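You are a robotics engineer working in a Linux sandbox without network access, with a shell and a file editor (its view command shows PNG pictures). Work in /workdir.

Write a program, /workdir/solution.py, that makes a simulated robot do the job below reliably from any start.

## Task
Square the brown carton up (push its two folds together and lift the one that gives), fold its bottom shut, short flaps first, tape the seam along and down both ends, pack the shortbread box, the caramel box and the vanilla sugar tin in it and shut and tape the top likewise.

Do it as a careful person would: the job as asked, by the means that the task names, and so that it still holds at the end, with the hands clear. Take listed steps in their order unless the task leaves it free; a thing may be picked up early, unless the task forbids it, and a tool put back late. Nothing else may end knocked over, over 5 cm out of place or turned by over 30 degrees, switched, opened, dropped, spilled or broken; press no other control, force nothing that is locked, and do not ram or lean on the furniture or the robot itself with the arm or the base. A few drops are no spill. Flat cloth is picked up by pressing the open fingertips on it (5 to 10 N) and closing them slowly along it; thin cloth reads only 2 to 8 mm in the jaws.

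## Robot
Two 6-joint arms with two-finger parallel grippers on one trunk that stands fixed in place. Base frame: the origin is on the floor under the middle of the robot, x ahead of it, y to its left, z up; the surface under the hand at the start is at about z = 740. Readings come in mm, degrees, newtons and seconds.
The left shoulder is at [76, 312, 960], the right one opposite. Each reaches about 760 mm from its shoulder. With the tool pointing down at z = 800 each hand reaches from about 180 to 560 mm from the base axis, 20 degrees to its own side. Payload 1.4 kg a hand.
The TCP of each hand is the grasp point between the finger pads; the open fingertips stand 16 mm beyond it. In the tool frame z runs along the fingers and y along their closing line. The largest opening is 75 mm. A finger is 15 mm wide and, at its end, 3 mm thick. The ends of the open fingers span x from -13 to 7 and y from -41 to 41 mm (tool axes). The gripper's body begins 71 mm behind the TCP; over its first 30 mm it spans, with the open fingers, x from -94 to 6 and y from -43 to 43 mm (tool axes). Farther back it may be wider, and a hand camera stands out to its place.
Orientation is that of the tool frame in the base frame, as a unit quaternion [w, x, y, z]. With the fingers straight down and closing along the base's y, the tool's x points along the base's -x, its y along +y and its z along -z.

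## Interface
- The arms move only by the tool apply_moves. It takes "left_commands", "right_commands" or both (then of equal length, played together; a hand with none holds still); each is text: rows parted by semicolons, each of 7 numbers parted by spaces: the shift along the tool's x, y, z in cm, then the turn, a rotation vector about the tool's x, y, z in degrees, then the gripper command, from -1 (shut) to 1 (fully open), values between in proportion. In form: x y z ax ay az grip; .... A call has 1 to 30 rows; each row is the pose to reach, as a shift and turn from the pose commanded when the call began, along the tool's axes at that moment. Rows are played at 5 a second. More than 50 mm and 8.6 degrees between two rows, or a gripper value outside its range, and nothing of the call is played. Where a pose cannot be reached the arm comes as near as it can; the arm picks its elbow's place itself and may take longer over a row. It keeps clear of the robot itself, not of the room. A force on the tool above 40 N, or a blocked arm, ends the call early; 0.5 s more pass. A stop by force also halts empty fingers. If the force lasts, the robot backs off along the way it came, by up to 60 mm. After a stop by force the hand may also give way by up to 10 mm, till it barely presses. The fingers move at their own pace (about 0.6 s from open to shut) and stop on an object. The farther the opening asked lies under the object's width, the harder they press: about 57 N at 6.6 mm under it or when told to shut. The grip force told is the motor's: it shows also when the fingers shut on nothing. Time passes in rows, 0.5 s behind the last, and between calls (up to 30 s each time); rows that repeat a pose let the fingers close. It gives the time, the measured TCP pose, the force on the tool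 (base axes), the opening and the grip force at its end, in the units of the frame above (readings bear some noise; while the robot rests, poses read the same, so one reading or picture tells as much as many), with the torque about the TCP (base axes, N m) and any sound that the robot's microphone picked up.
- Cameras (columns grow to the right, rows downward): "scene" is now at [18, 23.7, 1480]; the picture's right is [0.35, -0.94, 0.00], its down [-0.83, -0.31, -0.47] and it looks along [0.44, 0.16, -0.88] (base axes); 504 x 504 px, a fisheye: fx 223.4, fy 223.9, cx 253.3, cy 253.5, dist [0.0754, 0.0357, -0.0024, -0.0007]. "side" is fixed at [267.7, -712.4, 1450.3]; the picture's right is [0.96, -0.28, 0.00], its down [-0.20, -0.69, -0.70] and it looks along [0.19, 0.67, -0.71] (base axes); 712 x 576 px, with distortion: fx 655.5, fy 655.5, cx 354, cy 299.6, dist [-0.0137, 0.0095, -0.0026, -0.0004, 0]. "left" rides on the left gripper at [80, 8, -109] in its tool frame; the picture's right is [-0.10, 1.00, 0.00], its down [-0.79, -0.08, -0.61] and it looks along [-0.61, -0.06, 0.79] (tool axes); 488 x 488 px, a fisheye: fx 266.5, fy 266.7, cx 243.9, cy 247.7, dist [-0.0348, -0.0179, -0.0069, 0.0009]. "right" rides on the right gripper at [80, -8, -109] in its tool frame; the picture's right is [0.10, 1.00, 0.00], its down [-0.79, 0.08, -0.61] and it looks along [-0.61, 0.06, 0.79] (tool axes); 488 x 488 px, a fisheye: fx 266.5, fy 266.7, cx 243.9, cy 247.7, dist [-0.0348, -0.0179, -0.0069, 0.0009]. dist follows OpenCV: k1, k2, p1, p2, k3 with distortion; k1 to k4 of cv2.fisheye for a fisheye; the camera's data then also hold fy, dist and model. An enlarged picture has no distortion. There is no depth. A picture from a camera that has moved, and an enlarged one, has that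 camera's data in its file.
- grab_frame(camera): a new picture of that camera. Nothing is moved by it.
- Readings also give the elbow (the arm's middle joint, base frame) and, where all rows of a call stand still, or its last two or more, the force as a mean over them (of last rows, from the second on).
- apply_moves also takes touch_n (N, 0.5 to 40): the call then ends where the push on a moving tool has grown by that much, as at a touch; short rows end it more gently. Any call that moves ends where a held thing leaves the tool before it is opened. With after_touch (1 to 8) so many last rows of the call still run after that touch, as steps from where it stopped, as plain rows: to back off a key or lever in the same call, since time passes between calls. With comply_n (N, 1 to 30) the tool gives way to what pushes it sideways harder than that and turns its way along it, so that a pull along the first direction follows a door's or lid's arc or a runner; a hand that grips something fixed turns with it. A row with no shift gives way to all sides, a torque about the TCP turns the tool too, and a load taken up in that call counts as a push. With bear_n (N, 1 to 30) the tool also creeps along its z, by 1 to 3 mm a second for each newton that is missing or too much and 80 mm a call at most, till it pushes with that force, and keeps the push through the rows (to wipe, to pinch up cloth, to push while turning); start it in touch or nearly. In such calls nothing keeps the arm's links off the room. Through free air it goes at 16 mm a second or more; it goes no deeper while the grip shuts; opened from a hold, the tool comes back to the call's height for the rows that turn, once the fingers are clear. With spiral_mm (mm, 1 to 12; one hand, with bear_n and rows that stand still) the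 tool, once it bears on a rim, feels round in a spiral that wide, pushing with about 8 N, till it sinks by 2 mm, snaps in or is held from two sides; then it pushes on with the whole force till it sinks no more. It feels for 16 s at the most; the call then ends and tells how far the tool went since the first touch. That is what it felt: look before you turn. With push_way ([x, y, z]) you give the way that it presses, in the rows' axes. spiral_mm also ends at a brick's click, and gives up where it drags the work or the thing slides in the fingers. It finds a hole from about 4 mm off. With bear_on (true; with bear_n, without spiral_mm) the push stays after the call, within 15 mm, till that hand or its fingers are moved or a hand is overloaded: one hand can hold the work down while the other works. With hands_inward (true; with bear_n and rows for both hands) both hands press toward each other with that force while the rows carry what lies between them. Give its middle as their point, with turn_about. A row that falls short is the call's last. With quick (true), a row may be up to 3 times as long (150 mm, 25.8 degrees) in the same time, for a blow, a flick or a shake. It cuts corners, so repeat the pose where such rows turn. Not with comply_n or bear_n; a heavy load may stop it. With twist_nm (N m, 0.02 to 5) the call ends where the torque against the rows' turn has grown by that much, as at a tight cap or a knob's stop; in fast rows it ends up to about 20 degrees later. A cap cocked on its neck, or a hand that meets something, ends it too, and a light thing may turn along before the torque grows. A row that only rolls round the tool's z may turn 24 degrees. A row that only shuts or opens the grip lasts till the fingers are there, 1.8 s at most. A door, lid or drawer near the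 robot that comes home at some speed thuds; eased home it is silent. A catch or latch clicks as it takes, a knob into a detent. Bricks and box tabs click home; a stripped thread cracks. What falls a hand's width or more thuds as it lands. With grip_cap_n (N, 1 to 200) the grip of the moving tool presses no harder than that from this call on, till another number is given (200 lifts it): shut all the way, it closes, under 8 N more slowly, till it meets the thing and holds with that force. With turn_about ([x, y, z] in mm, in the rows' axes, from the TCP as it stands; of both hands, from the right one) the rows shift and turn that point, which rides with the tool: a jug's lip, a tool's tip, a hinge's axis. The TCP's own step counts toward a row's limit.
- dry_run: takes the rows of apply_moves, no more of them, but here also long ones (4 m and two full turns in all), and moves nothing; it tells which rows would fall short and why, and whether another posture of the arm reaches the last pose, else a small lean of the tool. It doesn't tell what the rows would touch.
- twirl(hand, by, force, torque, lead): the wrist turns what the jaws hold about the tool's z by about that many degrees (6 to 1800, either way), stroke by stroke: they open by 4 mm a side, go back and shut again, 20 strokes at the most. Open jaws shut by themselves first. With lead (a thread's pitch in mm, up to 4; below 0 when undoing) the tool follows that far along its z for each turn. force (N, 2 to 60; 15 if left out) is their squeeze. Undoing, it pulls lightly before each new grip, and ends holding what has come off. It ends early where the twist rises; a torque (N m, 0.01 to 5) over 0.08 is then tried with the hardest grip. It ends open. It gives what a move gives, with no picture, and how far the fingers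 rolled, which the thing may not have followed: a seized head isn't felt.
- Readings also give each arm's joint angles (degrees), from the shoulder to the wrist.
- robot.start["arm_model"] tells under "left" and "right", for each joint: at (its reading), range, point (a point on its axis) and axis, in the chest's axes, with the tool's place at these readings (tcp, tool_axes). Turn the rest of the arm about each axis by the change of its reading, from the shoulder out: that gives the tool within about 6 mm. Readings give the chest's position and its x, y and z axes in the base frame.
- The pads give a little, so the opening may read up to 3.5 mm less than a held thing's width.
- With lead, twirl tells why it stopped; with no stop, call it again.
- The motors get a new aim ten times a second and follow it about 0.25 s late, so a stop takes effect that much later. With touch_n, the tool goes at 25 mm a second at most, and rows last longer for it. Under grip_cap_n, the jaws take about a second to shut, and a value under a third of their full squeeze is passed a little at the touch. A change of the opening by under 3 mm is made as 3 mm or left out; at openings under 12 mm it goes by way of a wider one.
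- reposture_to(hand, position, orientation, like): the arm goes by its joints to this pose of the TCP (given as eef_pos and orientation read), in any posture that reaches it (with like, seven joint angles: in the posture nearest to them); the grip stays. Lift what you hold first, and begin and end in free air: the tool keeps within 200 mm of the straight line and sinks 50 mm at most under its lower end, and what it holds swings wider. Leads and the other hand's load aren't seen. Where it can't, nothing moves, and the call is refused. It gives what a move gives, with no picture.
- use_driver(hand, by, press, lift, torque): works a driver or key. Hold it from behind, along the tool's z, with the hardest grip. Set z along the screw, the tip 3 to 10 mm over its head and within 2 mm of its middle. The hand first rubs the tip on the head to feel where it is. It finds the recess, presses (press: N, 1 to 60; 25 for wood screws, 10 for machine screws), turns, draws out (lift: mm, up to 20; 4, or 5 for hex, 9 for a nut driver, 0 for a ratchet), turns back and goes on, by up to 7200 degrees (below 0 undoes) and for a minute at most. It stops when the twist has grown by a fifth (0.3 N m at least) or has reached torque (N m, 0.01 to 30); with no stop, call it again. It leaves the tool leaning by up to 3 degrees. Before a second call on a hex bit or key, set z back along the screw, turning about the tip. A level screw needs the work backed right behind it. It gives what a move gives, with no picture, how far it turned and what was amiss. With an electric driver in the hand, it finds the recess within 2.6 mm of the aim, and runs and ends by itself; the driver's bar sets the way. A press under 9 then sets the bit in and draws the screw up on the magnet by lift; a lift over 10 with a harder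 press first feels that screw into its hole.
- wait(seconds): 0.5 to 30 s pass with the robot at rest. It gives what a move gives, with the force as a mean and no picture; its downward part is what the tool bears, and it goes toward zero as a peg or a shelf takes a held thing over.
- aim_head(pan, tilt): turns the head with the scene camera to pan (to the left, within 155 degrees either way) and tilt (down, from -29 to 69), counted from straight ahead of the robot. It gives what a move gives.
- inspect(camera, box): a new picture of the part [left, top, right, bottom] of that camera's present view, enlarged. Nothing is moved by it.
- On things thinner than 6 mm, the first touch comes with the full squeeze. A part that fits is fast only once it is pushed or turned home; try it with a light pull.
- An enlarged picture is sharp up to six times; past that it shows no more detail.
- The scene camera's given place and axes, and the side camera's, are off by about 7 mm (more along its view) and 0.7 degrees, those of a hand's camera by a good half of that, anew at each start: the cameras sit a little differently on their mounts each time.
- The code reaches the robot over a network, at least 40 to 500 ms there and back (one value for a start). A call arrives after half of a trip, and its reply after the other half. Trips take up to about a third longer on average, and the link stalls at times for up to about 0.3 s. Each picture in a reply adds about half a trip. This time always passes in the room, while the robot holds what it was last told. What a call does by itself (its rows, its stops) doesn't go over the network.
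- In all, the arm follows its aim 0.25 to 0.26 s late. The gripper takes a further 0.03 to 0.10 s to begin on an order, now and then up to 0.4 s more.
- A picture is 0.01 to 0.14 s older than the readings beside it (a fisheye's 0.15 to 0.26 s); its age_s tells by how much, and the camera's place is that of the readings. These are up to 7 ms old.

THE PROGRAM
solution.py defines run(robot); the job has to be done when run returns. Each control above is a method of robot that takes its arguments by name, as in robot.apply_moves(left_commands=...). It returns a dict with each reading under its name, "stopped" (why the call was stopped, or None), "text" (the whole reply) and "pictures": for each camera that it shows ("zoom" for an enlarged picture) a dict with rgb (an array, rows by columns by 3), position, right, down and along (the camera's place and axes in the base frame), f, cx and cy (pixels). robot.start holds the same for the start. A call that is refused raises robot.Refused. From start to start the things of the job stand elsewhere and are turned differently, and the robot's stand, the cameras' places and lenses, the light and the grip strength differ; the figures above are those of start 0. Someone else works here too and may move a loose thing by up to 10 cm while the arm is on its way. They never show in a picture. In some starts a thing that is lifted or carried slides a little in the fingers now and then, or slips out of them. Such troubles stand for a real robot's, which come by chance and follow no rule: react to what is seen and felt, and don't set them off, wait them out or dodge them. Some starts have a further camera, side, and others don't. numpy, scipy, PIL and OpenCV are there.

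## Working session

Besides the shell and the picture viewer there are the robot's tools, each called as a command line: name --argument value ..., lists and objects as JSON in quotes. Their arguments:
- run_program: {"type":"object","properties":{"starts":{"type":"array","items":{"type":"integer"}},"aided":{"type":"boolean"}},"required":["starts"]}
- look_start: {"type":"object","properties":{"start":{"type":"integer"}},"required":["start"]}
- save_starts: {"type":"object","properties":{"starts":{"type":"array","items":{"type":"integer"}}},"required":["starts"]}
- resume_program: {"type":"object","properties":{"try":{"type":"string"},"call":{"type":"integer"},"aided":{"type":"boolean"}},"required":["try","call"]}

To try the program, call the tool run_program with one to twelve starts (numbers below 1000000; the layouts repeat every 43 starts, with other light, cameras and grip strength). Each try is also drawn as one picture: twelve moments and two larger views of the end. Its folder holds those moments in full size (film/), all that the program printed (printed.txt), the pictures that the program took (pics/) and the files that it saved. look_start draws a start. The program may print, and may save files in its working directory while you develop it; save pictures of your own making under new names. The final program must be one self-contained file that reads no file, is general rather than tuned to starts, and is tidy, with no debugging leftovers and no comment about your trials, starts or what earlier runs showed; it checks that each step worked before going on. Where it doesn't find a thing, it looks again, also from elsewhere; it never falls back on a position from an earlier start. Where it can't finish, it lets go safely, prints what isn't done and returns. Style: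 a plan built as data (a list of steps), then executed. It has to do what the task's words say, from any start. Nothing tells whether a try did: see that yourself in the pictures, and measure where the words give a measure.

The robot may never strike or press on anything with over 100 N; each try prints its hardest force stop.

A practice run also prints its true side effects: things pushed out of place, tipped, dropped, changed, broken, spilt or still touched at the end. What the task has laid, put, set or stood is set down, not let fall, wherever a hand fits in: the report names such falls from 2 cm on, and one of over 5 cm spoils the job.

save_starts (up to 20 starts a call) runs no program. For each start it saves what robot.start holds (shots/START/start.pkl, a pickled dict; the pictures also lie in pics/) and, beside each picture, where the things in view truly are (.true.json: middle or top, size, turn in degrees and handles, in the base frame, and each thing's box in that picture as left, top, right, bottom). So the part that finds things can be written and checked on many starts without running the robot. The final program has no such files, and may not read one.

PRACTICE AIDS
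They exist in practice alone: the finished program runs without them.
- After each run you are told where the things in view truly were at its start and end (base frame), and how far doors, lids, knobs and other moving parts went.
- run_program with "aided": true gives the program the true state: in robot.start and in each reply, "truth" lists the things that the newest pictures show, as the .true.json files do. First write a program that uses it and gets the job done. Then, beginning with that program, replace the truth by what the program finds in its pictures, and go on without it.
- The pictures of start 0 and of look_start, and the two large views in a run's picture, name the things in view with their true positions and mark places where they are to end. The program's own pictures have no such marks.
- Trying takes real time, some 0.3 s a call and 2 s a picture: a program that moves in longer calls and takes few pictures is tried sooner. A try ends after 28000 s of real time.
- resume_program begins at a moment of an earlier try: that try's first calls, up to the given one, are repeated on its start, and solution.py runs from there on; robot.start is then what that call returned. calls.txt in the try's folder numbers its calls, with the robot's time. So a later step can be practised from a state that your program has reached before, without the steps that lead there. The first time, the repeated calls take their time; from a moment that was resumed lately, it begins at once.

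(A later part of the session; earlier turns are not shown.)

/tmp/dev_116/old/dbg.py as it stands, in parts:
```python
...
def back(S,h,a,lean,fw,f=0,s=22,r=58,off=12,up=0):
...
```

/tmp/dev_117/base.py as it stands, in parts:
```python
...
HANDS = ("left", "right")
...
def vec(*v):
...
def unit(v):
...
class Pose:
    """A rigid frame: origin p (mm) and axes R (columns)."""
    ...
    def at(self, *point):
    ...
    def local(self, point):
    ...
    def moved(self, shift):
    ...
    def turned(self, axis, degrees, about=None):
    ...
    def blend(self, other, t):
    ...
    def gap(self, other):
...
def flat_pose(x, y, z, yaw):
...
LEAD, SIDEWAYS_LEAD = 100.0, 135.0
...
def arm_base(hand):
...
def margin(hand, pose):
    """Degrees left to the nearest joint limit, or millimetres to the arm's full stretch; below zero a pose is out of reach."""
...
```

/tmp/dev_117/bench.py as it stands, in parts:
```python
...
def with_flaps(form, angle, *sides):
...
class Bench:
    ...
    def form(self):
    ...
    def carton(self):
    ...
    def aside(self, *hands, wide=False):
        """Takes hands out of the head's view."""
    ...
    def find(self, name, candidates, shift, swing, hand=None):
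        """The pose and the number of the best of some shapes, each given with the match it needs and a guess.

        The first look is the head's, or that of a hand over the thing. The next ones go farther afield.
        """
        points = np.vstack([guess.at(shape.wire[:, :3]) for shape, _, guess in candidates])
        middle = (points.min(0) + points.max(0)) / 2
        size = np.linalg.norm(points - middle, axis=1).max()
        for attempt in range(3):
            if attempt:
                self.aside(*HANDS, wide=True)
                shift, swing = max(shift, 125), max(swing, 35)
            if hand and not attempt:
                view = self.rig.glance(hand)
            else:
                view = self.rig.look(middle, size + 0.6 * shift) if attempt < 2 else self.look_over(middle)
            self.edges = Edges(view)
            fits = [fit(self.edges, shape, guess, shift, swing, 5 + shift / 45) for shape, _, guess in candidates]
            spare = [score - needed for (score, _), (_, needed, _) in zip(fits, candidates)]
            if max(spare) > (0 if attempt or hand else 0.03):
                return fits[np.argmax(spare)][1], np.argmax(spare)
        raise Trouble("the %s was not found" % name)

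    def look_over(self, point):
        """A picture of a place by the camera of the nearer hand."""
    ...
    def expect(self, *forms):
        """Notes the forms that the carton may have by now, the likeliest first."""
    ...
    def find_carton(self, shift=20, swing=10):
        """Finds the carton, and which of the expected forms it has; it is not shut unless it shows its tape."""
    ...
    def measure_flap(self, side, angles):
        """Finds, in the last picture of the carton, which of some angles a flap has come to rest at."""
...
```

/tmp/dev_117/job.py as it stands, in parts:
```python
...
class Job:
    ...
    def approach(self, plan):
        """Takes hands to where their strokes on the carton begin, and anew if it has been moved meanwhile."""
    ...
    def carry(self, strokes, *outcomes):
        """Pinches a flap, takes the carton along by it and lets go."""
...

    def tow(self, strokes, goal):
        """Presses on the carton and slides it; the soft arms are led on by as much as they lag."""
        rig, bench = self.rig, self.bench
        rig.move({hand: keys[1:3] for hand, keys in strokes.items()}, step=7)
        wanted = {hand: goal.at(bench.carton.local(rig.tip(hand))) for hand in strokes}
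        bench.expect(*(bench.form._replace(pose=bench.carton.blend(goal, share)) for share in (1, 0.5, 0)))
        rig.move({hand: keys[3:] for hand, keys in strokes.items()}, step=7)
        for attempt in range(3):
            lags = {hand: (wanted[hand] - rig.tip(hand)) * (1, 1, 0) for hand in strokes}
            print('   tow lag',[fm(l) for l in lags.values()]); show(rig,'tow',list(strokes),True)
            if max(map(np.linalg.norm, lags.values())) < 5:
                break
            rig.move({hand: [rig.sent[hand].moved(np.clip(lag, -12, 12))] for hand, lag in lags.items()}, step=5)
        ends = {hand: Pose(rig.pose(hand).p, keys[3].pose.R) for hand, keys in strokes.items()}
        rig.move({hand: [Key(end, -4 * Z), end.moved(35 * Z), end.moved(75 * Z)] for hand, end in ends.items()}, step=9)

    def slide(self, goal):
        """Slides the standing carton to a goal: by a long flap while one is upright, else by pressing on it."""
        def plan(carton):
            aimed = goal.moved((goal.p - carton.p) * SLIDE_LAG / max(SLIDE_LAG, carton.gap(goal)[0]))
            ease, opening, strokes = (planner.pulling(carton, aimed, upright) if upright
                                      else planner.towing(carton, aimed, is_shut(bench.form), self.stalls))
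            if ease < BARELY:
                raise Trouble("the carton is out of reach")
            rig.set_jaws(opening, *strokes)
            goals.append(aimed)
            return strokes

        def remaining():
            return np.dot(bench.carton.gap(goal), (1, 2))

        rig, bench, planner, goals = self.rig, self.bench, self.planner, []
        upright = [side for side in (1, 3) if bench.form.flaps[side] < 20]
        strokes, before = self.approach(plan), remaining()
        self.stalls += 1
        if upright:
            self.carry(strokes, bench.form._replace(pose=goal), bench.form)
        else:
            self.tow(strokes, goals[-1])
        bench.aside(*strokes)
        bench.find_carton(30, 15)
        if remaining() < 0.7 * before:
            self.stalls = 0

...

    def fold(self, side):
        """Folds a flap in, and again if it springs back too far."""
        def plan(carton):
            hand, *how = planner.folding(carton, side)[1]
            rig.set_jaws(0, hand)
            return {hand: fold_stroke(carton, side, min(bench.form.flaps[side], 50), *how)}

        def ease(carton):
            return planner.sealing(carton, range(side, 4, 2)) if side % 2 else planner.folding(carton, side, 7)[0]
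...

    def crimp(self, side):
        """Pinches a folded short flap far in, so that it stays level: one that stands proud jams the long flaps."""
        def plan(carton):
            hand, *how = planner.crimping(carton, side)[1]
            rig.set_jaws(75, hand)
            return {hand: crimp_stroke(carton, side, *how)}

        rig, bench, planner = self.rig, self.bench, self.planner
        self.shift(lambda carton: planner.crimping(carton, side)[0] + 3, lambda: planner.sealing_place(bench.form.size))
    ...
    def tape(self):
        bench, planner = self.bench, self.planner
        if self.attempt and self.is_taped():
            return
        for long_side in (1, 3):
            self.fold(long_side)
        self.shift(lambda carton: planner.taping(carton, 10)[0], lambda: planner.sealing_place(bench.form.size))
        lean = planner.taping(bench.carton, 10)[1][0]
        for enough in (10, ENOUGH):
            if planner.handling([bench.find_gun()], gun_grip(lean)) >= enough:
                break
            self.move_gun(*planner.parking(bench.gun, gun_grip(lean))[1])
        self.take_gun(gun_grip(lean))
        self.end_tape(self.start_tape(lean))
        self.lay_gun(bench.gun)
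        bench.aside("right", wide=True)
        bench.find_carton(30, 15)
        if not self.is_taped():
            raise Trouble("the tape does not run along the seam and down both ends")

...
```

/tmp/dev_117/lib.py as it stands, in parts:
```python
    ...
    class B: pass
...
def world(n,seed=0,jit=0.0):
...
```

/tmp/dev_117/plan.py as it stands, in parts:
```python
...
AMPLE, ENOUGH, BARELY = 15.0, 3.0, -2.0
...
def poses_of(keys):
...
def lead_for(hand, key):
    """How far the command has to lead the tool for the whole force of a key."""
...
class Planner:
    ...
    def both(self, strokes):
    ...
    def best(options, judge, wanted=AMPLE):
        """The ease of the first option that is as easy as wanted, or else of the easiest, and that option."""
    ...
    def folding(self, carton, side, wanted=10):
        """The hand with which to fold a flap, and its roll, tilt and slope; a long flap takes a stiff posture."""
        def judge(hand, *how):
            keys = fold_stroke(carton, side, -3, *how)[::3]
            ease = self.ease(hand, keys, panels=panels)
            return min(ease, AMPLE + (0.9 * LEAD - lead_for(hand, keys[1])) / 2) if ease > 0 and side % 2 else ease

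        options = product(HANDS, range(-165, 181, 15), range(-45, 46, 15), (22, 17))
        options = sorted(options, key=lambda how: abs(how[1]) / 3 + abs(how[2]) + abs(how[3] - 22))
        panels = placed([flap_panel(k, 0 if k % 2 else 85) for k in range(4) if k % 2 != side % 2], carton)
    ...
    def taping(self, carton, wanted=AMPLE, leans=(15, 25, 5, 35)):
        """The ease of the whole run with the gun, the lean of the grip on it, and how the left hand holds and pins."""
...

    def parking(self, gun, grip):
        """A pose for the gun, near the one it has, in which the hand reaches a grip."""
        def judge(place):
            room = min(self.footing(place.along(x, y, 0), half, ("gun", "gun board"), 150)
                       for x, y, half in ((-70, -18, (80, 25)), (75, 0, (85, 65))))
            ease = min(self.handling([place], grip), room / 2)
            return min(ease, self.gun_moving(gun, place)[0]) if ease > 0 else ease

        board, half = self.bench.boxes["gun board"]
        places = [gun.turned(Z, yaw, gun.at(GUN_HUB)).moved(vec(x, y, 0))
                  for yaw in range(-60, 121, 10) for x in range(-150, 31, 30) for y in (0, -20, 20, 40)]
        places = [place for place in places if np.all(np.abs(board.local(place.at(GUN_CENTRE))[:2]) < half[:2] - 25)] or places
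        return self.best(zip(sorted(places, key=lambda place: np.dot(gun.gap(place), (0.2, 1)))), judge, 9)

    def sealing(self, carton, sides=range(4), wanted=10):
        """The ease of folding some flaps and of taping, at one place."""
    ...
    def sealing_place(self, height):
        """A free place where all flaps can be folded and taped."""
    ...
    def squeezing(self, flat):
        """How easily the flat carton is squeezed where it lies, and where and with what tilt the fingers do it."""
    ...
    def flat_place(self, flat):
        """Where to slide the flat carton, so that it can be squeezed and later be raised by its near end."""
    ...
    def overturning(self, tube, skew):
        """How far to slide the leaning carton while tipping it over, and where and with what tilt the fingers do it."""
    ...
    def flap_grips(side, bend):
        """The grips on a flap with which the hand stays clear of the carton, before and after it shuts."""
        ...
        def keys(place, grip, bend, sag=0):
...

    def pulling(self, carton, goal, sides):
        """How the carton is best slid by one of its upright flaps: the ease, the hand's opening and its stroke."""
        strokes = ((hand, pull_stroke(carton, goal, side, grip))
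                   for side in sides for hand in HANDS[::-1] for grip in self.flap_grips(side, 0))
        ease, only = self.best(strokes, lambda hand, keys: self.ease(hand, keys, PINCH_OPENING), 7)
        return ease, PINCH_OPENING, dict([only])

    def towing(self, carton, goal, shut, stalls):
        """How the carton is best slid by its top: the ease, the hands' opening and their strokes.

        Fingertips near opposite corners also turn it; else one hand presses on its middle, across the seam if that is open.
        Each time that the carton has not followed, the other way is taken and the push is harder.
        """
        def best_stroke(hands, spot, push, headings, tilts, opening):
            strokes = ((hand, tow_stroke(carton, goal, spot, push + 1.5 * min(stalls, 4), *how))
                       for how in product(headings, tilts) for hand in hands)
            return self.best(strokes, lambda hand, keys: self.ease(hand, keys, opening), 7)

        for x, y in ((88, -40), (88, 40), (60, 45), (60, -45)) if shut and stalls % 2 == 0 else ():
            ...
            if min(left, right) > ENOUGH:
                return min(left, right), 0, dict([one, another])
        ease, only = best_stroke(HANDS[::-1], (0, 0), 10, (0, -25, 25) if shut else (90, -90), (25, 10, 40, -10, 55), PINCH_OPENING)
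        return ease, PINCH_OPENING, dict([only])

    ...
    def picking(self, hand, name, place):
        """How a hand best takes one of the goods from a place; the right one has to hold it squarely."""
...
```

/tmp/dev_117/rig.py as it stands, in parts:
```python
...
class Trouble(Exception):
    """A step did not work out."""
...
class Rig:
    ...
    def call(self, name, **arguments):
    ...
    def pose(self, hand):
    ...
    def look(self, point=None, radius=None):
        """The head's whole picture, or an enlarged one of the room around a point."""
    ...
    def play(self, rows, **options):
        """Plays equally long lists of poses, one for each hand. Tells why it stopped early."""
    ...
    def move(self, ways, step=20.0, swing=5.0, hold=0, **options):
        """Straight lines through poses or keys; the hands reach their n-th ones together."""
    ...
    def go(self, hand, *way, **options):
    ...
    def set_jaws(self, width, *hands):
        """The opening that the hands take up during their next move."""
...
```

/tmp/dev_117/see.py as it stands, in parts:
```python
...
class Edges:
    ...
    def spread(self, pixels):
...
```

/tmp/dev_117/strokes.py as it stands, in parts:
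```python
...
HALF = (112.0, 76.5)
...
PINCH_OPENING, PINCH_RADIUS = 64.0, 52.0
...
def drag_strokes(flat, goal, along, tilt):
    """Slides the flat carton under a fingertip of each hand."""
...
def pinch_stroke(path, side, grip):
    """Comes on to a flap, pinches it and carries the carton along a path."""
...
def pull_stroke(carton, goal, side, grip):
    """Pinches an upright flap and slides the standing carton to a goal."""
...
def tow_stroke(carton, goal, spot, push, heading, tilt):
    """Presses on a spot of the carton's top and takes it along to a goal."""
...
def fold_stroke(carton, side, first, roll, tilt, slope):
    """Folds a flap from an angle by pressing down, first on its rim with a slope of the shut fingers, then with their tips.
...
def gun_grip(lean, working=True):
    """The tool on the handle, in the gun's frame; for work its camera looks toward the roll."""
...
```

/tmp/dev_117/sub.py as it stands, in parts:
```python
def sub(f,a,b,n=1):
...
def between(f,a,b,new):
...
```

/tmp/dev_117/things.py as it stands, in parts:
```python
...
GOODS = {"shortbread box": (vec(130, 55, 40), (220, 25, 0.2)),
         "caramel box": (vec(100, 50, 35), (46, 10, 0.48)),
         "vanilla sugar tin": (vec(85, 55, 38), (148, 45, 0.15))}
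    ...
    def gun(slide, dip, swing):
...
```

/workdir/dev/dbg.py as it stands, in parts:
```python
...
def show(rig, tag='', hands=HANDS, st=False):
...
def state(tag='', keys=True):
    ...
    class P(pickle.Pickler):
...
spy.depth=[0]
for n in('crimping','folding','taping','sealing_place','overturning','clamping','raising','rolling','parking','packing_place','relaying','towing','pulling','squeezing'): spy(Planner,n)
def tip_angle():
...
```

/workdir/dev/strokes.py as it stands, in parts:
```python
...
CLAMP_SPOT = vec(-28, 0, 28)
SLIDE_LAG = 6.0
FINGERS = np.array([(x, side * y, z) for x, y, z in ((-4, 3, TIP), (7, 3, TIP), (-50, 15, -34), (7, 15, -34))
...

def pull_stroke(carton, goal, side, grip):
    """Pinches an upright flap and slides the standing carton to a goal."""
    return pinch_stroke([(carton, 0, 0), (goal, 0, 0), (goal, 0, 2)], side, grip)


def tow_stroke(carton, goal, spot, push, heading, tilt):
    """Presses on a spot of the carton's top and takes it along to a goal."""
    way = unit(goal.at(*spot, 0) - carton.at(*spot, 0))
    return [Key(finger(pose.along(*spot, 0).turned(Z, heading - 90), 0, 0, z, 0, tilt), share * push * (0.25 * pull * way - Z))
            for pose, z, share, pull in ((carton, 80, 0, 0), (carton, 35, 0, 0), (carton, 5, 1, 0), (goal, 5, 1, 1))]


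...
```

```bash
cd /workdir/dev; cat rig.py; cat fake.py; cat lib.py
```

```text
# ---------------------------------------------------------------- motion

class Trouble(Exception):
    """A step did not work out."""


Key = namedtuple("Key", "pose force point", defaults=(None, None))
Key.__doc__ = "A tool pose at which a point of the tool (the fingertip, if none is given) exerts a force."


def other(hand):
    return "left" if hand == "right" else "right"


def tip_at(point, R):
    return Pose(point - TIP * R[:, 2], R)


def aim_of(hand, key, lead=LEAD):
    """The pose to command for a pose or a key."""
    if isinstance(key, Pose) or key.force is None:
        return key if isinstance(key, Pose) else key.pose
    return pressing(hand, key.pose, key.force, key.pose.at(0, 0, TIP) if key.point is None else key.point, lead)


class Rig:
    """The robot, moved by true poses in the base frame."""

    def __init__(self, robot):
        self.robot = robot
        self.now = dict(robot.start)
        self.bias, self.head_fix, self.head = {h: Bias(h) for h in HANDS}, Pose(), None
        self.told = {h: self.read(h) for h in HANDS}
        self.sent = {h: self.pose(h) for h in HANDS}
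        self.jaw = {h: min(1.0, self.opening(h) / 37.5 - 1) for h in HANDS}
        self.carried = {h: np.zeros((0, 4)) for h in HANDS}
        self.load = {h: None for h in HANDS}
        self.adrift = {h: False for h in HANDS}
        self.boxes = {}
        self.heard = []
        self.dice = np.random.default_rng(0)

    def call(self, name, **arguments):
        reply = getattr(self.robot, name)(**arguments)
        self.now.update(reply)
        self.heard += [word.strip() for row in reply["text"].splitlines() if row.startswith("heard:")
                       for word in row[6:].split(",")]
        for hand in HANDS:
            if hand + " hand" in (reply.get("stopped") or ""):
                self.halted(hand)
        return reply

    def halted(self, hand):
        """After a stop, the hand's aim is about where it has got to."""
        self.told[hand], self.sent[hand], self.adrift[hand] = self.read(hand), self.pose(hand), True

    def read(self, hand):
        w, x, y, z = self.now[hand + "_orientation"]
        return Pose(self.now[hand + "_eef_pos"], Rotation.from_quat([x, y, z, w]).as_matrix())

    def pose(self, hand):
        return self.bias[hand].true(self.read(hand))

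    def tip(self, hand):
        return self.pose(hand).at(0, 0, TIP)

    def force(self, hand):
        return np.array(self.now[hand + "_contact_force"], float)

    def opening(self, hand):
        return self.now[hand + "_opening"]

    def adopt(self, biases, head_fix):
        self.bias, self.head_fix = biases, head_fix
        self.sent = {h: biases[h].true(self.told[h]) for h in HANDS}

    def correct(self, hand, shift):
        """Takes the hand to lie by a shift off where it was thought to be."""
        self.bias[hand].base = self.bias[hand].base.moved(shift)
        self.sent[hand] = self.sent[hand].moved(shift)

    def look(self, point=None, radius=None):
        """The head's whole picture, or an enlarged one of the room around a point."""
        if point is None:
            view = self.head = View(self.call("grab_frame", camera="scene")["pictures"]["scene"])
        else:
            half = radius * self.head.f[0] / np.linalg.norm(point - self.head.pose.p)
            middle = np.clip(self.head.project(point), half, vec(*self.head.clear.shape[::-1]) - half)
            box = [int(v) for v in (*(middle - half), *(middle + half))]
            view = View(self.call("inspect", camera="scene", box=box)["pictures"]["zoom"])
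        view.pose = self.head_fix * view.pose
        for hand in HANDS:
            centres, radii = self.arm(hand)
            view.hide(centres[0], radii)
        return view

    def snapshot(self, hand):
        """A hand camera's picture, with the camera's place as told."""
        self.call("wait", seconds=0.5)
        return View(self.call("grab_frame", camera=hand)["pictures"][hand])

    def glance(self, hand):
        """A hand camera's picture, with the camera's true place and the gripper left out."""
        view = self.snapshot(hand)
        view.pose = self.bias[hand].camera(self.read(hand), view.pose)
        balls = hand_balls(self.opening(hand))[:20]
        view.hide(self.pose(hand).at(balls[:, :3]), balls[:, 3])
        return view

    def command(self, hand, pose):
        """What the motors are told, so that the tool and its load come to a pose."""
        if self.load[hand] is not None:
            weight, point = self.load[hand]
            pose = pressing(hand, pose, weight * Z, pose.at(point))
        return self.bias[hand].read(pose)

    def play(self, rows, **options):
        """Plays equally long lists of poses, one for each hand. Tells why it stopped early."""
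        for first in range(0, len(next(iter(rows.values()))), 30):
            told = {h: [self.command(h, pose) for pose in poses[first:first + 30]] for h, poses in rows.items()}
            commands = {h + "_commands": "; ".join(
                "%.3f %.3f %.3f %.3f %.3f %.3f %.3f" % (*(step.p / 10), *rotvec(step.R), self.jaw[h])
                for step in (self.told[h].inv() * pose for pose in poses)) for h, poses in told.items()}
            reply = self.call("apply_moves", **commands, **options)
            stopped = reply["stopped"]
            short = [float(mm) for mm in re.findall(r"short by ([\d.]+) mm", reply["text"])]
            if max(short, default=0) > 15:
                stopped = stopped or "out of reach"
            for hand, poses in rows.items():
                self.told[hand], self.sent[hand] = told[hand][-1], poses[first:first + 30][-1]
                self.adrift[hand] |= bool(short)
                if stopped:
                    self.halted(hand)
            if stopped:
                return stopped
        return None

    def move(self, ways, step=20.0, swing=5.0, hold=0, **options):
        """Straight lines through poses or keys; the hands reach their n-th ones together."""
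        rows, at = {h: [] for h in ways}, {h: self.sent[h] for h in ways}
        for i in range(max(map(len, ways.values()))):
            goal = {h: aim_of(h, way[min(i, len(way) - 1)]) for h, way in ways.items()}
            n = max(1, math.ceil(np.max([np.divide(at[h].gap(goal[h]), (step, swing)) for h in ways]) - 1e-6))
            for h in ways:
                rows[h] += [at[h].blend(goal[h], (k + 1) / n) for k in range(n)]
            at = goal
        stopped = self.play({h: r + r[-1:] * hold for h, r in rows.items()}, **options)
        if stopped and "touch_n" not in options:
            raise Trouble("a move was stopped: %s" % stopped)
        return stopped

    def go(self, hand, *way, **options):
        return self.move({hand: way}, **options)

    def set_jaws(self, width, *hands):
        """The opening that the hands take up during their next move."""
        for hand in hands:
            self.jaw[hand] = float(np.clip(width / 37.5 - 1, -1, 1))

    def grip(self, hand, width, rows=4, **options):
        self.set_jaws(width, hand)
        self.play({hand: [self.sent[hand]] * rows}, **options)
        return self.opening(hand)

    def arm(self, hand, q=None):
        opening = max(self.opening(hand), 37.5 * (self.jaw[hand] + 1))
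        balls = np.vstack([hand_balls(opening), self.carried[hand]])
        return arm_balls(hand, joints_for(hand, self.pose(hand)) if q is None else q, balls)

    def route(self, hand, start, goal, wanted=30.0):
        """Postures from start to goal that keep clear of what is known to stand around."""
        neighbour = self.arm(other(hand))

        def room(q):
            return clearance(self.arm(hand, q), self.boxes.values(), neighbour)

        def ways(bends):
            return np.clip(start + (goal - start) * t + humps @ bends, *(JOINT_RANGE + (5, -5)).T)

        t = np.linspace(0, 1, 25)[:, None]
        ends = np.minimum(room(np.array([start, goal])) - 3.0, wanted)
        weights = vec(3, 3, 2.5, 2, 1.5, 1)
        humps = np.hstack([np.sin(math.pi * t), np.sin(2 * math.pi * t) / 2, np.sin(3 * math.pi * t) / 3])
        need = np.minimum(wanted, np.minimum(ends[0] + 200 * t[:, 0], ends[1] + 200 * (1 - t[:, 0])))
        best, spread = np.zeros((3, 6)), 0.0
        for attempt in range(20):
            bends = best + spread * self.dice.normal(size=(60 if spread else 1, 3, 6))
            bends[0] = best
            q = ways(bends)
            lack = np.maximum(need - room(q.reshape(-1, 6)).reshape(len(q), -1), 0)
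            cost = 10 * lack.sum(1) + np.linalg.norm(np.diff(q, axis=1) * weights, axis=-1).sum(1)
            k = np.argmin(cost)
            best, spread = bends[k], 18.0 * 0.9 ** attempt
            if lack[k].max() < 1.0 and attempt % 5 == 0:
                break
        if lack[k].max() > 15.0:
            raise Trouble("no free way for the %s arm" % hand)
        return q[k]

    def travel(self, hand, goal):
        """Takes a hand through free air to a pose."""
        if margin(hand, goal) < 0:
            raise Trouble("out of the %s arm's reach" % hand)
        if np.all(np.array(self.sent[hand].gap(goal)) < 1.0):
            return
        way = self.route(hand, joints_for(hand, self.sent[hand]), joints_for(hand, goal))
        fine = np.column_stack([np.interp(np.linspace(0, 24, 241), np.arange(25), column) for column in way.T])
        poses = [tool_at(hand, q) for q in fine] + [goal]
        rows, last = [], self.sent[hand]
        for pose, following in zip(poses, poses[1:]):
            if np.any(np.array(last.gap(following)) > (36.0, 7.0)):
                rows.append(pose)
                last = pose
        if self.play({hand: rows + [goal]}):
            raise Trouble("the %s arm was stopped on its way" % hand)
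        if self.adrift[hand] or self.pose(hand).gap(goal)[0] > 22:
            print('   anchor',hand,self.adrift[hand],fm(self.pose(hand).gap(goal)))
            self.anchor(hand)

    def anchor(self, hand):
        """Gives the motors their aim outright: after a move that fell short it is known only roughly."""
        x, y, z, w = Rotation.from_matrix(self.told[hand].R).as_quat()
        try:
            self.call("reposture_to", hand=hand, position=self.told[hand].p.tolist(), orientation=[w, x, y, z],
                      like=list(self.now[hand + "_joint angles"]))
            self.adrift[hand] = False
        except self.robot.Refused:
            pass
"""Offline walk through the plan with a perfect robot: finds planning and Python errors."""
from lib import *
import traceback,random
TRUTH={}; LOG=[]
def fm(v,n=0): return '('+' '.join('%.*f'%(n,x) for x in v)+')'
def show(*a,**k): pass
state=show
def roller(job): return ''
realprint=print
import lib; lib.print=lambda *a,**k:None; lib.fm=fm; lib.show=lib.state=show; lib.roller=roller; lib.TRUTH={}; lib.side=show
class Robot:
    class Refused(Exception): pass
    start=pickle.load(open('/workdir/shots/0/start.pkl','rb'))
def simulate(n,w,seed=0,fail=0.0,noise=1.0):
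    rnd=np.random.default_rng(seed); job=Job(Robot()); rig,bench=job.rig,job.bench
    true={h:rig.pose(h) for h in HANDS}; rig.pose=lambda h:true[h]; T=[0.0]; ctx={}
    def call(name,**a):
        if name=='wait': T[0]+=a['seconds']
        return {'stopped':None,'text':''}
    rig.call=call
    def play(rows,**o):
        for h,ps in rows.items():
            last=rig.sent[h]
            for p in ps:
                g=last.gap(p); assert g[0]<50 and g[1]<8.6,('row too long',h,g); last=p
                if margin(h,p)<-3 and h not in ctx.get('warned',()): ctx['warned']=(h,); realprint('     reach',h,'%.0f'%margin(h,p),[f.name for f in traceback.extract_stack()][3:-2])
            rig.sent[h]=true[h]=ps[-1]
        T[0]+=len(ps)/5+0.8; rig.heard+=['snap','rip']; ctx.pop('warned',0)
        if rnd.random()<fail: return 'injected'
    rig.play=play
    move=Rig.move
    def mv(ways,**o):
        try: return move(rig,ways,**o)
        finally:
            for h,way in ways.items(): true[h]=poses_of(way)[-1] if isinstance(way[-1],Key) or not ctx.get('sq') else true[h]
    rig.move=mv
    def opening(h):
        if rig.jaw[h]>-0.99: return 37.5*(rig.jaw[h]+1)
        names=[f.name for f in traceback.extract_stack(limit=8)]
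        if job.held[h]: return 20 if job.held[h][0]=='gun' else 2*bench.boxes[job.held[h][0]][1][1]
        return 2 if 'carry' in names else 20 if 'take_gun' in names else 0
    rig.opening=opening
    def find(name,cands,shift,swing,hand=None):
        p=cands[0][2]
        if ctx.get(name) is not p and name=='carton' and bench.form.flaps and 'approach' not in [f.name for f in traceback.extract_stack(limit=5)]:
            p=p.moved(noise*vec(*rnd.normal(size=2)*7,0)).turned(Z,noise*rnd.normal()*2)
        ctx[name]=p; return p,0
    bench.find=find
    bench.measure_flap=lambda side,angles: (bench.expect(with_flaps(bench.form,-2 if angles[0]==-30 else bench.form.flaps[side],side)),bench.form.flaps[side])[1]
    bench.find_goods=lambda name: bench.boxes[name][0]
    bench.refind_goods=lambda name,hand: bench.boxes[name][0]
    bench.in_carton=lambda name: not job.held['right'] and np.all(bench.boxes[name][0].p==0)
    bench.shows_tape=lambda places: is_shut(bench.form); bench.edges=Robot; Robot.view=None; rig.glance=lambda h:None; rig.now['left_gripper_force']=0
    job.measure_grip=lambda: job.held['right'][1]
    job.plant=lambda *a: None
    rig.look=lambda *a: None
    bench.boxes.update(w['boxes']); bench.edge=w['edge']; bench.note_gun(w['gun']); bench.expect(Form(w['flat'],TALL+FLAP,2)); bench.aside(*HANDS,wide=True)
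    sq=Job.squeeze
    out=[]; slides=[0]; sl=job.slide
    def slide(g): slides[0]+=1; sl(g)
    job.slide=slide
    for number,(what,step,*a) in list(enumerate(PLAN))[2:]:
        t0=time.process_time(); s0=slides[0]
        for job.attempt in range(ATTEMPTS):
            try:
                if job.attempt: job.recover()
                if step is Job.squeeze:
                    job.make_room(); job.approach(lambda f:squeeze_strokes(f,*job.planner.squeezing(f)[1])); bench.expect(bench.form._replace(skew=42)); bench.aside(*HANDS)
                else: step(job,*a)
                break
            except Trouble as t:
                if 'injected' not in str(t) and 'stopped on' not in str(t): realprint('  ',n,number,what,'TROUBLE',t,[f.name for f in traceback.extract_tb(t.__traceback__)][1:])
            except Exception: realprint('  ',n,number,what,'ERROR',traceback.format_exc()[-600:])
        else: realprint('  ',n,'GAVE UP at',number,what); break
        out.append('%d:%.0f%s'%(number,time.process_time()-t0,'s'*(slides[0]-s0)))
    realprint(n,'motion %.0f s; cpu'%T[0],' '.join(out),flush=True)
if __name__=='__main__':
    from multiprocessing import Pool
    fail=float(sys.argv[1]); seed=int(sys.argv[2]); ns=[int(a) for a in sys.argv[3:]] or list(range(31))
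    def one(n): simulate(n,world(n,seed,float(seed>0)),seed+n,fail)
    Pool(2).map(one,ns,1)
from off import *
import time
DEBUG={}
for f in ['rig.py']+open('/workdir/dev/parts.txt').read().split(): exec(compile(open('/workdir/dev/'+f).read(),f,'exec'))
def calibrated(s):
    D=data(s); x,p,R=pickle.load(open('/workdir/dev/cache/cal%d.pkl'%s,'rb')); fix=Pose(p,R); D['bias']={'left':Bias('left',x[:20]),'right':Bias('right',x[20:40])}
    def V(d): v=View(d); v.pose=fix*v.pose; return v
    D['scene']=V(D['scene']); D['survey']=[V(v) for v in D['survey']]; D['close']={k:V(v) for k,v in D['close'].items()}
    H=[]
    for h,d,p,R in D['hands']: v=View(d); v.pose=D['bias'][h].camera(Pose(p,R),v.pose); H.append((h,v))
    D['hands']=H; return D
def gunT(D):
    g=D['truth']['red tape gun']; c=vec(*g['centre']); h=vec(*g['handles'][0])-c
    return flat_pose(*c, math.degrees(math.atan2(-h[1],-h[0]))-10.4)
def cartonT(D):
    c=D['truth']['carton']; return flat_pose(c['centre'][0], c['centre'][1], 740, wrap(c['yaw'] + 90, 180))
def draw(v,shape,P,im=None,c=(0,255,0)):
    im=im or Image.fromarray(v.rgb); d=ImageDraw.Draw(im)
    for u in v.project(P.at(shape.seen_from(P.local(v.pose.p))[:,:3])): d.point(tuple(u+.5),fill=c)
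    return im
def worlds():
    W=pickle.load(open('/workdir/dev/cache/worlds.pkl','rb'))
    for w in W.values(): w['boxes']={k:(Pose(p,R),h) for k,(p,R,h) in w['boxes'].items()}; w['gun']=Pose(*w['gun']); w['flat']=Pose(*w['flat'])
    return W
def planner(w):
    class B: pass
    b=B(); b.boxes=dict(w['boxes']); b.boxes['gun']=(w['gun'],vec(155,62,29)); b.edge=w['edge']; return Planner(b)
def ckjob(run,name):
    import base64,io,zlib
    R=eval(open(glob.glob('/workdir/runs/%s/**/ck_%s.txt'%(run,name),recursive=True)[0]).read()); G=globals()
    class U(pickle.Unpickler):
        def persistent_load(self,n): return G[n]
    return U(io.BytesIO(zlib.decompress(base64.b64decode(R['data'])))).load()[2]
def nominal(hand):
    d=pickle.load(open('/workdir/shots/0/start.pkl','rb')); w,x,y,z=d[hand+'_orientation']
    return Pose(d[hand+'_eef_pos'],Rotation.from_quat([x,y,z,w]).as_matrix()).inv()*View(d['pictures'][hand]).pose
def truepic(job,n,k):
    f=glob.glob(rundir(n)+'/pics/%03d_*.png'%k)[0]; v=load(f); cam=f.split('_')[-1][:-4]
    if cam in HANDS:
        read=v.pose*nominal(cam).inv(); v.pose=job.rig.bias[cam].camera(read,v.pose); v.tool=job.rig.bias[cam].true(read)
    else: v.pose=job.rig.head_fix*v.pose
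    return v
def world(n,seed=0,jit=0.0):
    L=pickle.load(open('/workdir/dev/cache/layouts.pkl','rb'))[n]; r=np.random.default_rng(1000*seed+n)
    def P(v,z,j=1): return flat_pose(v[0]+j*jit*r.uniform(-25,25),v[1]+j*jit*r.uniform(-25,25),z,v[2]+j*jit*r.uniform(-6,6))
    flat=P(L['flat'],TABLE,0.4); g=L['gun']
    if g is None or jit: g=(flat.p[0]+r.uniform(-60,116),flat.p[1]+r.uniform(-468,-390),r.uniform(-8,17)); g=(g[0],max(g[1],-625),g[2])
    gun=flat_pose(*g[:2],BOARD_TOP+GUN_LEVEL,g[2]); sheet=vec(22,LEAFLET_WIDTH/2,LEAFLET_HEIGHT/2)
    foot=P(L['leaf'],TABLE,0.3); B={'leaflet':((foot*Pose(R=turn(Y,30))).along(20,0,sheet[2]),sheet)}
    c=L['goods']['caramel box']; old=flat_pose(*c[:2],0,c[2]); new=P(c,0).moved(vec(0,jit*25,0)); M=new*old.inv()
    for k,v in L['goods'].items(): B[k]=M*flat_pose(*v[:2],BOARD_TOP+GOODS[k][0][2]/2,v[2]),GOODS[k][0]/2
    B['goods board']=new.moved((TABLE+4.5)*Z),GOODS_BOARD/2; B['gun board']=flat_pose(g[0]+11,g[1]-2,TABLE+4.5,g[2]-5),GUN_BOARD/2
    return dict(edge=L['edge'],boxes=B,gun=gun,flat=flat)
```

```bash
cd /workdir/dev; cat > ed.py <<'EOF'
from sub import *
# spread
sub('strokes.py','''def pull_stroke(carton, goal, side, grip):
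    """Pinches an upright flap and slides the standing carton to a goal."""
    return pinch_stroke([(carton, 0, 0), (goal, 0, 0), (goal, 0, 2)], side, grip)
''','''def sliding(carton, goal):
    """The path along which an upright flap takes the standing carton to a goal."""
    return [(carton, 0, 0), (goal, 0, 0), (goal, 0, 2)]


def spreading(carton, bend):
    """The path along which an upright flap is bent outward and let back."""
    return [(carton, 0, 0), (carton, 3, 4), (carton, bend / 2, 4), (carton, bend, 4), (carton, bend / 2, 1), (carton, 6, 0)]
''')
between('plan.py','    def pulling(self, carton, goal, sides):','    def towing(','''    def pinching(self, path, sides):
        """How one of some upright flaps is best taken along a path: the ease, the hand's opening and its stroke."""
        strokes = ((hand, pinch_stroke(path, side, grip))
                   for side in sides for hand in HANDS[::-1] for grip in self.flap_grips(side, max(row[1] for row in path)))
        ease, only = self.best(strokes, lambda hand, keys: self.ease(hand, keys, PINCH_OPENING), 7)
        return ease, PINCH_OPENING, dict([only])

''')
sub('job.py','planner.pulling(carton, aimed, upright)','planner.pinching(sliding(carton, aimed), upright)')
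sub('dbg.py',"'pulling'","'pinching','drawing'")
# one-hand tow
sub('plan.py','else one hand presses on its middle, across the seam if that is open.','else one hand presses behind its middle, so that it does not tip.')
sub('plan.py','''        ease, only = best_stroke(HANDS[::-1], (0, 0), 10, (0, -25, 25) if shut else (90, -90), (25, 10, 40, -10, 55), PINCH_OPENING)
''','''        x, y, _ = unit(carton.local(goal.p))
        ease, only = best_stroke(HANDS[::-1], (-25 * x, -math.copysign(40, y)), 10, (0, -25, 25), (25, 10, 40, -10, 55), PINCH_OPENING)
''')
# tow, for goods too
between('job.py','    def tow(self, strokes, goal):','        for attempt in range(3):\n            lags','''    def tow(self, strokes, start, goal):
        """Presses on a thing and slides it; the soft arms are led on by as much as they lag."""
        rig = self.rig
        rig.move({hand: keys[1:3] for hand, keys in strokes.items()}, step=7)
        wanted = {hand: goal.at(start.local(rig.tip(hand))) for hand in strokes}
        rig.move({hand: keys[3:] for hand, keys in strokes.items()}, step=7)
''')
sub('job.py','''            self.tow(strokes, goals[-1])
''','''            start = bench.carton
            bench.expect(*(bench.form._replace(pose=start.blend(goal, share)) for share in (0.5, 1, 0)))
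            self.tow(strokes, start, goals[-1])
''')
sub('strokes.py','''def tow_stroke(carton, goal, spot, push, heading, tilt):
    """Presses on a spot of the carton's top and takes it along to a goal."""
    way = unit(goal.at(*spot, 0) - carton.at(*spot, 0))''','''def tow_stroke(top, goal, spot, push, heading, tilt):
    """Presses on a spot of a thing's top and takes it along to a goal."""
    way = unit(goal.at(*spot, 0) - top.at(*spot, 0))''')
sub('strokes.py','((carton, 80, 0, 0), (carton, 35, 0, 0), (carton, 5, 1, 0), (goal, 5, 1, 1))','((top, 80, 0, 0), (top, 35, 0, 0), (top, 5, 1, 0), (goal, 5, 1, 1))')
# fold
between('job.py','    def fold(self, side):','    def crimp(self','''    def spread(self, side):
        """Bends an upright long flap outward, if a hand reaches it: one that leans in stops the short flaps."""
        def pinching(carton, bend):
            return planner.pinching(spreading(carton, bend), [side])

        rig, bench, planner = self.rig, self.bench, self.planner
        ease, (bend,) = planner.best(zip((32, 22)), lambda bend: pinching(bench.carton, bend)[0], ENOUGH)
        if ease < BARELY:
            return
        rig.set_jaws(PINCH_OPENING, *HANDS)
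        strokes = self.approach(lambda carton: pinching(carton, bend)[2])
        self.carry(strokes, with_flaps(bench.form, -6, side))
        bench.aside(*strokes)
        bench.find_carton(30, 15)
        print('   spread',side,bend,'%.0f'%ease,list(strokes)); state()

    def fold(self, side):
        """Folds a flap in, and again if it springs back too far."""
        def plan(carton):
            hand, *how = planner.folding(carton, side)[1]
            rig.set_jaws(0, hand)
            return {hand: fold_stroke(carton, side, min(bench.form.flaps[side], 50), *how)}

        def ease(carton):
            return planner.sealing(carton, range(side, 4, 2)) if long else planner.folding(carton, side, 7)[0]

        rig, bench, planner, long = self.rig, self.bench, self.planner, side % 2
        usual, seconds = ((62, 0.5), (53, 25))[long]
        for attempt in range(2):
            if bench.form.flaps[side] >= 50:
                return
            self.shift(ease, lambda: planner.sealing_place(bench.form.size))
            for beside in (1, 3):
                if not long and bench.form.flaps[beside] >= LEANING:
                    self.spread(beside)
            (hand, keys), = self.approach(plan).items()
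            folded = with_flaps(bench.form, usual, side)
            unfolded = bench.form if long else with_flaps(bench.form, LEANING, 1, 3)
            bench.expect(folded, unfolded, with_flaps(unfolded, usual / 2, side))
            rig.go(hand, keys[1], step=7)
            rig.go(hand, keys[2], step=8)
            rig.go(hand, *keys[3:], step=6)
            rig.call("wait", seconds=seconds)
            show(rig,'folded',[hand],True)
            tip = rig.tip(hand)
            rig.go(hand, *poses_of(keys[7:3:-1]), keys[4].pose.moved(45 * Z), step=12)
            bench.expect(*(folded._replace(skew=skew) for skew in {folded.skew, (folded.skew + 90) / 2, 90}))
            bench.aside(hand)
            along, _, height = bench.find_carton().local(tip)
            if long:
                bench.measure_flap(side, range(-12, 68, 2))
            elif height < -8 and abs(along) < HALF[0] - 15:
                bench.measure_flap(side, range(50, 100, 2))
            else:
                bench.expect(with_flaps(bench.form, LEANING, 1, 3))
                bench.measure_flap(side, range(-12, 44, 2))
            print('   rest',bench.form.flaps,bench.form.skew,'tip %.0f %.0f'%(along,height)); state()
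        if bench.form.flaps[side] < 45:
            raise Trouble("the flap does not stay down")

''')
sub('strokes.py','SLIDE_LAG = 6.0','SLIDE_LAG, LEANING = 6.0, 5')
sub('plan.py','''            keys = fold_stroke(carton, side, -3, *how)[::3]
            ease = self.ease(hand, keys, panels=panels)
            return min(ease, AMPLE + (0.9 * LEAD - lead_for(hand, keys[1])) / 2) if ease > 0 and side % 2 else ease
''','''            keys = fold_stroke(carton, side, -3, *how)
            ease = self.ease(hand, keys[::3], panels=panels)
            if ease > 0:
                ease = min(ease, *(margin(hand, pose) + 5 for pose in poses_of(keys)))
            return min(ease, AMPLE + (0.9 * LEAD - lead_for(hand, keys[3])) / 2) if ease > 0 and side % 2 else ease
''')
sub('rig.py','''        if self.play({hand: rows + [goal]}):
            raise Trouble("the %s arm was stopped on its way" % hand)
''','''        self.go(hand, *rows, goal, step=45, swing=8)
''')
# a last, lenient look
sub('bench.py','''        for attempt in range(3):
            if attempt:
                self.aside(*HANDS, wide=True)
                shift, swing = max(shift, 125), max(swing, 35)''','''        for attempt, wanted in enumerate((0 if hand else 0.03, 0, 0, -0.04)):
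            if attempt:
                self.aside(*HANDS, wide=True)
                shift, swing = max(shift, 125), max(swing, 35)''')
sub('bench.py','self.rig.look(middle, size + 0.6 * shift) if attempt < 2 else self.look_over(middle)','self.look_over(middle) if attempt == 2 else self.rig.look(middle, size + 0.6 * shift)')
sub('bench.py','if max(spare) > (0 if attempt or hand else 0.03):','if max(spare) > wanted:')
# parking
sub('job.py','''        lean = planner.taping(bench.carton, 10)[1][0]
        for enough in (10, ENOUGH):''','''        lean, wanted = planner.taping(bench.carton, 10)[1][0], 9 + self.attempt
        for enough in (wanted, ENOUGH):''')
sub('job.py','planner.parking(bench.gun, gun_grip(lean))[1]','planner.parking(bench.gun, gun_grip(lean), wanted)[1]')
sub('plan.py','def parking(self, gun, grip):','def parking(self, gun, grip, wanted):')
sub('plan.py','key=lambda place: np.dot(gun.gap(place), (0.2, 1)))), judge, 9)','key=lambda place: np.dot(gun.gap(place), (0.2, 1)))), judge, wanted)')
EOF
python3 ed.py; cat sub.py; grep -n "GOODS_BOARD\|GUN_BOARD\|BOARD_TOP\|PACKING\|GOODS =" -A1 things.py | head -30
cat > t.py <<'EOF'
from lib import *
w=world(26); P=planner(w); B=P.bench.boxes; name='vanilla sugar tin'
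P.bench.boxes['carton']=(flat_pose(450,-150,830,130),vec(114,82,90))
place,half=B[name]; print(place.p,place.yaw,B['goods board'][0].p,B['goods board'][0].yaw,B['goods board'][0].local(place.p),B['goods board'][1])
for k in ('shortbread box','caramel box'): B[k]=Pose(),B[k][1]
out=unit((place.p-arm_base('left'))*(1,1,0))
for d in (0,20,40,60,80):
  for yaw in (0,15,30):
    p=place.moved(-d*out).turned(Z,yaw); print(d,yaw,P.picking('left',name,p), B['goods board'][0].local(p.p))
top=flat_pose(*place.p[:2],place.p[2]+half[2]-4,math.degrees(math.atan2(out[1],out[0]))+90)
for tilt in (25,40,55,65,75): print(tilt,P.ease('left',tow_stroke(top,top.moved(-50*out),(0,0),6,0,tilt),40,ignore=[name]))
for n in range(31):
  w=world(n); P=planner(w); print(n,['%.0f'%max(P.picking(h,k,w['boxes'][k][0])[0] for h in HANDS) for k in GOODS],end='; ')
EOF
timeout 200 python3 t.py
```

```text
def sub(f,a,b,n=1):
    f='/workdir/dev/'+f; s=open(f).read(); assert s.count(a)>=1,(f,a); assert n==0 or s.count(a)==n,(f,a,s.count(a)); open(f,'w').write(s.replace(a,b))
def between(f,a,b,new):
    f='/workdir/dev/'+f; s=open(f).read(); assert s.count(a)==1,(a,s.count(a)); i=s.index(a); j=s.index(b,i+1); open(f,'w').write(s[:i]+new+s[j:])
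5:BOARD_TOP = TABLE + 9.0
6:GOODS = {"shortbread box": (vec(130, 55, 40), (220, 25, 0.2)),
7-         "caramel box": (vec(100, 50, 35), (46, 10, 0.48)),
--
9:PACKING = {"shortbread box": (16, 35), "caramel box": (3, -37), "vanilla sugar tin": (12, None)}
10-GOODS_WEIGHT, GOODS_SQUEEZE = 1.2, 28
--
12:GOODS_BOARD, GUN_BOARD = vec(165, 300, 9), vec(350, 190, 9)
13-LEAFLET_WIDTH, LEAFLET_HEIGHT = 424.0, 305.0
[713.  57. 768.] -84.0 [607.   69.  744.5] -88.0 [ 15.7 105.5  23.5] [ 82.5 150.    4.5]
0 0 (np.float64(2.868746490673857), (-1, -60, 21, 10)) [ 15.7 105.5  23.5]
0 15 (13.506473360430371, (-1, -45, 21, 18)) [ 15.7 105.5  23.5]
0 30 (14.960571027305516, (-1, -45, 21, 0)) [ 15.7 105.5  23.5]
20 0 (12.393560013331177, (-1, -45, 21, 10)) [ 8.1 87.  23.5]
20 15 (15.0, (-1, -45, 21, 0)) [ 8.1 87.  23.5]
20 30 (15.0, (-1, -45, 14, 0)) [ 8.1 87.  23.5]
40 0 (14.64377467359148, (-1, -45, 21, 0)) [ 0.4 68.5 23.5]
40 15 (15.0, (-1, -45, 14, 0)) [ 0.4 68.5 23.5]
40 30 (15.0, (-1, -45, 7, 0)) [ 0.4 68.5 23.5]
60 0 (15.0, (-1, -30, 21, 0)) [-7.2 50.  23.5]
60 15 (15.0, (-1, -45, 7, 0)) [-7.2 50.  23.5]
60 30 (15.0, (-1, -45, 0, 0)) [-7.2 50.  23.5]
80 0 (15.0, (-1, -45, 14, 0)) [-14.8  31.6  23.5]
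80 15 (15.0, (-1, -45, 0, 0)) [-14.8  31.6  23.5]
80 30 (15.0, (-1, -45, 0, 0)) [-14.8  31.6  23.5]
25 -50.0
40 -50.0
55 15.0
65 0.9809737558687175
75 -17.049783979455317
0 ['13', '15', '14']; 1 ['12', '15', '15']; 2 ['14', '15', '15']; 3 ['15', '15', '12']; 4 ['13', '15', '15']; 5 ['15', '15', '15']; 6 ['15', '15', '15']; 7 ['15', '15', '15']; 8 ['15', '15', '13']; 9 ['15', '15', '15']; 10 ['15', '15', '15']; 11 ['15', '14', '15']; 12 ['15', '15', '15']; 13 ['15', '15', '15']; 14 ['15', '15', '15']; 15 ['15', '15', '9']; 16 ['13', '15', '15']; 17 ['2', '14', '15']; 18 ['15', '15', '15']; 19 ['15', '15', '15']; 20 ['15', '15', '15']; 21 ['15', '15', '15']; 22 ['15', '15', '15']; 23 ['15', '15', '15']; 24 ['15', '15', '15']; 25 ['13', '15', '15']; 26 ['15', '13', '2']; 27 ['15', '15', '15']; 28 ['15', '15', '15']; 29 ['15', '15', '15']; 30 ['15', '15', '15']; 
```

```bash
cd /workdir/dev; cat > t2.py <<'EOF'
from lib import *
for n,seed in [(19,0),(25,0),(25,1),(25,2)]+[(k,0) for k in range(31) if k not in (19,25)]:
    w=world(n,seed,float(seed>0)); P=planner(w); flat=w['flat']
    goal=P.flat_place(flat)
    d=P.best(product((0, 30), (20, 10, 0)), lambda *how: P.both(drag_strokes(flat, goal, *how))) if goal is not flat else None
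    print(n,seed,np.round(flat.p[:2]),round(flat.yaw),'->',None if goal is flat else (np.round(goal.p[:2]),round(goal.yaw),d),'sq %.0f'%P.squeezing(goal)[0],'over',P.overturning(goal,42),flush=True)
EOF
timeout 250 python3 t2.py
```

```text
19 0 [482. -50.] -26 -> (array([502., -50.]), -26, (15.0, (0, 20))) sq 10 over (-50.0, (100, 0, 15))
25 0 [ 521. -158.] -6 -> None sq 11 over (np.float64(13.316051424157536), (65, -25, 15))
25 1 [ 528. -155.] -8 -> (array([ 508., -155.]), -8, (-50.0, (0, 20))) sq 8 over (np.float64(10.045256020164683), (35, 0, 25))
25 2 [ 531. -160.] -5 -> (array([ 531., -148.]), -5, (-50.0, (0, 20))) sq 10 over (np.float64(10.887703610238361), (65, -25, 15))
0 0 [ 429. -100.] -2 -> None sq 15 over (15.0, (65, 0, 15))
1 0 [507.  -5.] -9 -> None sq 6 over (np.float64(4.791705176255618), (100, -25, 35))
2 0 [ 351. -150.] -2 -> (array([ 400., -139.]), 6, (15.0, (0, 20))) sq 5 over (np.float64(9.924798078404475), (65, -25, 15))
3 0 [ 449. -111.] -6 -> None sq 15 over (15.0, (35, 0, 25))
4 0 [ 493. -158.] 10 -> None sq 14 over (15.0, (35, 0, 15))
5 0 [456.  -9.] 5 -> None sq 6 over (np.float64(9.882168717686394), (100, -25, 25))
6 0 [ 470. -107.] 8 -> None sq 4 over (np.float64(5.915406436261231), (100, 25, 5))
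7 0 [426.  -5.] -6 -> None sq 15 over (np.float64(11.59259225206506), (100, 0, 35))
8 0 [ 486. -108.] 8 -> None sq 13 over (15.0, (65, 0, 15))
9 0 [ 303. -103.] 13 -> (array([ 371., -101.]), 5, (15.0, (30, 0))) sq 6 over (np.float64(12.724268931924449), (65, 0, 15))
10 0 [485. -55.] -3 -> None sq 6 over (np.float64(-2.1754102416279677), (100, 25, 25))
11 0 [ 506. -108.] -9 -> None sq 11 over (np.float64(9.151760887857584), (100, -25, 15))
12 0 [ 398. -156.] 0 -> None sq 15 over (np.float64(8.630191351692812), (35, 0, 15))
13 0 [ 491. -153.] 6 -> (array([ 491., -141.]), 6, (15.0, (0, 20))) sq 10 over (15.0, (35, 0, 15))
14 0 [395.  -9.] -12 -> None sq 15 over (np.float64(8.15416693958764), (100, 0, 35))
15 0 [ 353. -156.] -2 -> (array([ 413., -126.]), -2, (15.0, (0, 20))) sq 10 over (np.float64(11.521020973394803), (35, 0, 15))
16 0 [ 498. -106.] 0 -> None sq 15 over (np.float64(8.369200558590364), (65, 0, 15))
17 0 [450. -99.] -15 -> (array([470., -99.]), -15, (15.0, (0, 20))) sq 10 over (np.float64(11.592592252065137), (65, 0, 35))
18 0 [ 425. -106.] -9 -> None sq 10 over (np.float64(10.729379395677597), (65, 0, 15))
20 0 [ 402. -160.] -8 -> (array([ 422., -178.]), -8, (15.0, (0, 20))) sq 10 over (np.float64(9.649993035125839), (65, 25, 5))
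21 0 [305.  -2.] 4 -> (array([405.,  -2.]), 4, (15.0, (0, 0))) sq 10 over (np.float64(10.033974923904566), (100, 0, 15))
22 0 [ 480. -208.] 5 -> None sq 9 over (np.float64(9.057899583146511), (35, 25, 15))
23 0 [ 446. -111.] -1 -> None sq 10 over (np.float64(8.378147994164863), (100, 25, 5))
24 0 [431. -53.] -11 -> None sq 15 over (np.float64(10.052635957367883), (100, 0, 25))
26 0 [ 521. -200.] 7 -> None sq 15 over (15.0, (35, 0, 25))
27 0 [ 392. -108.] 16 -> None sq 7 over (15.0, (65, 0, 15))
28 0 [ 374. -104.] 0 -> (array([ 394., -104.]), 0, (15.0, (0, 20))) sq 8 over (np.float64(8.69974756683574), (65, 0, 15))
29 0 [431. -51.] -20 -> None sq 15 over (np.float64(6.548719885126957), (100, 25, 35))
30 0 [ 512. -104.] 9 -> None sq 6 over (np.float64(8.663696228284113), (65, 0, 35))
```

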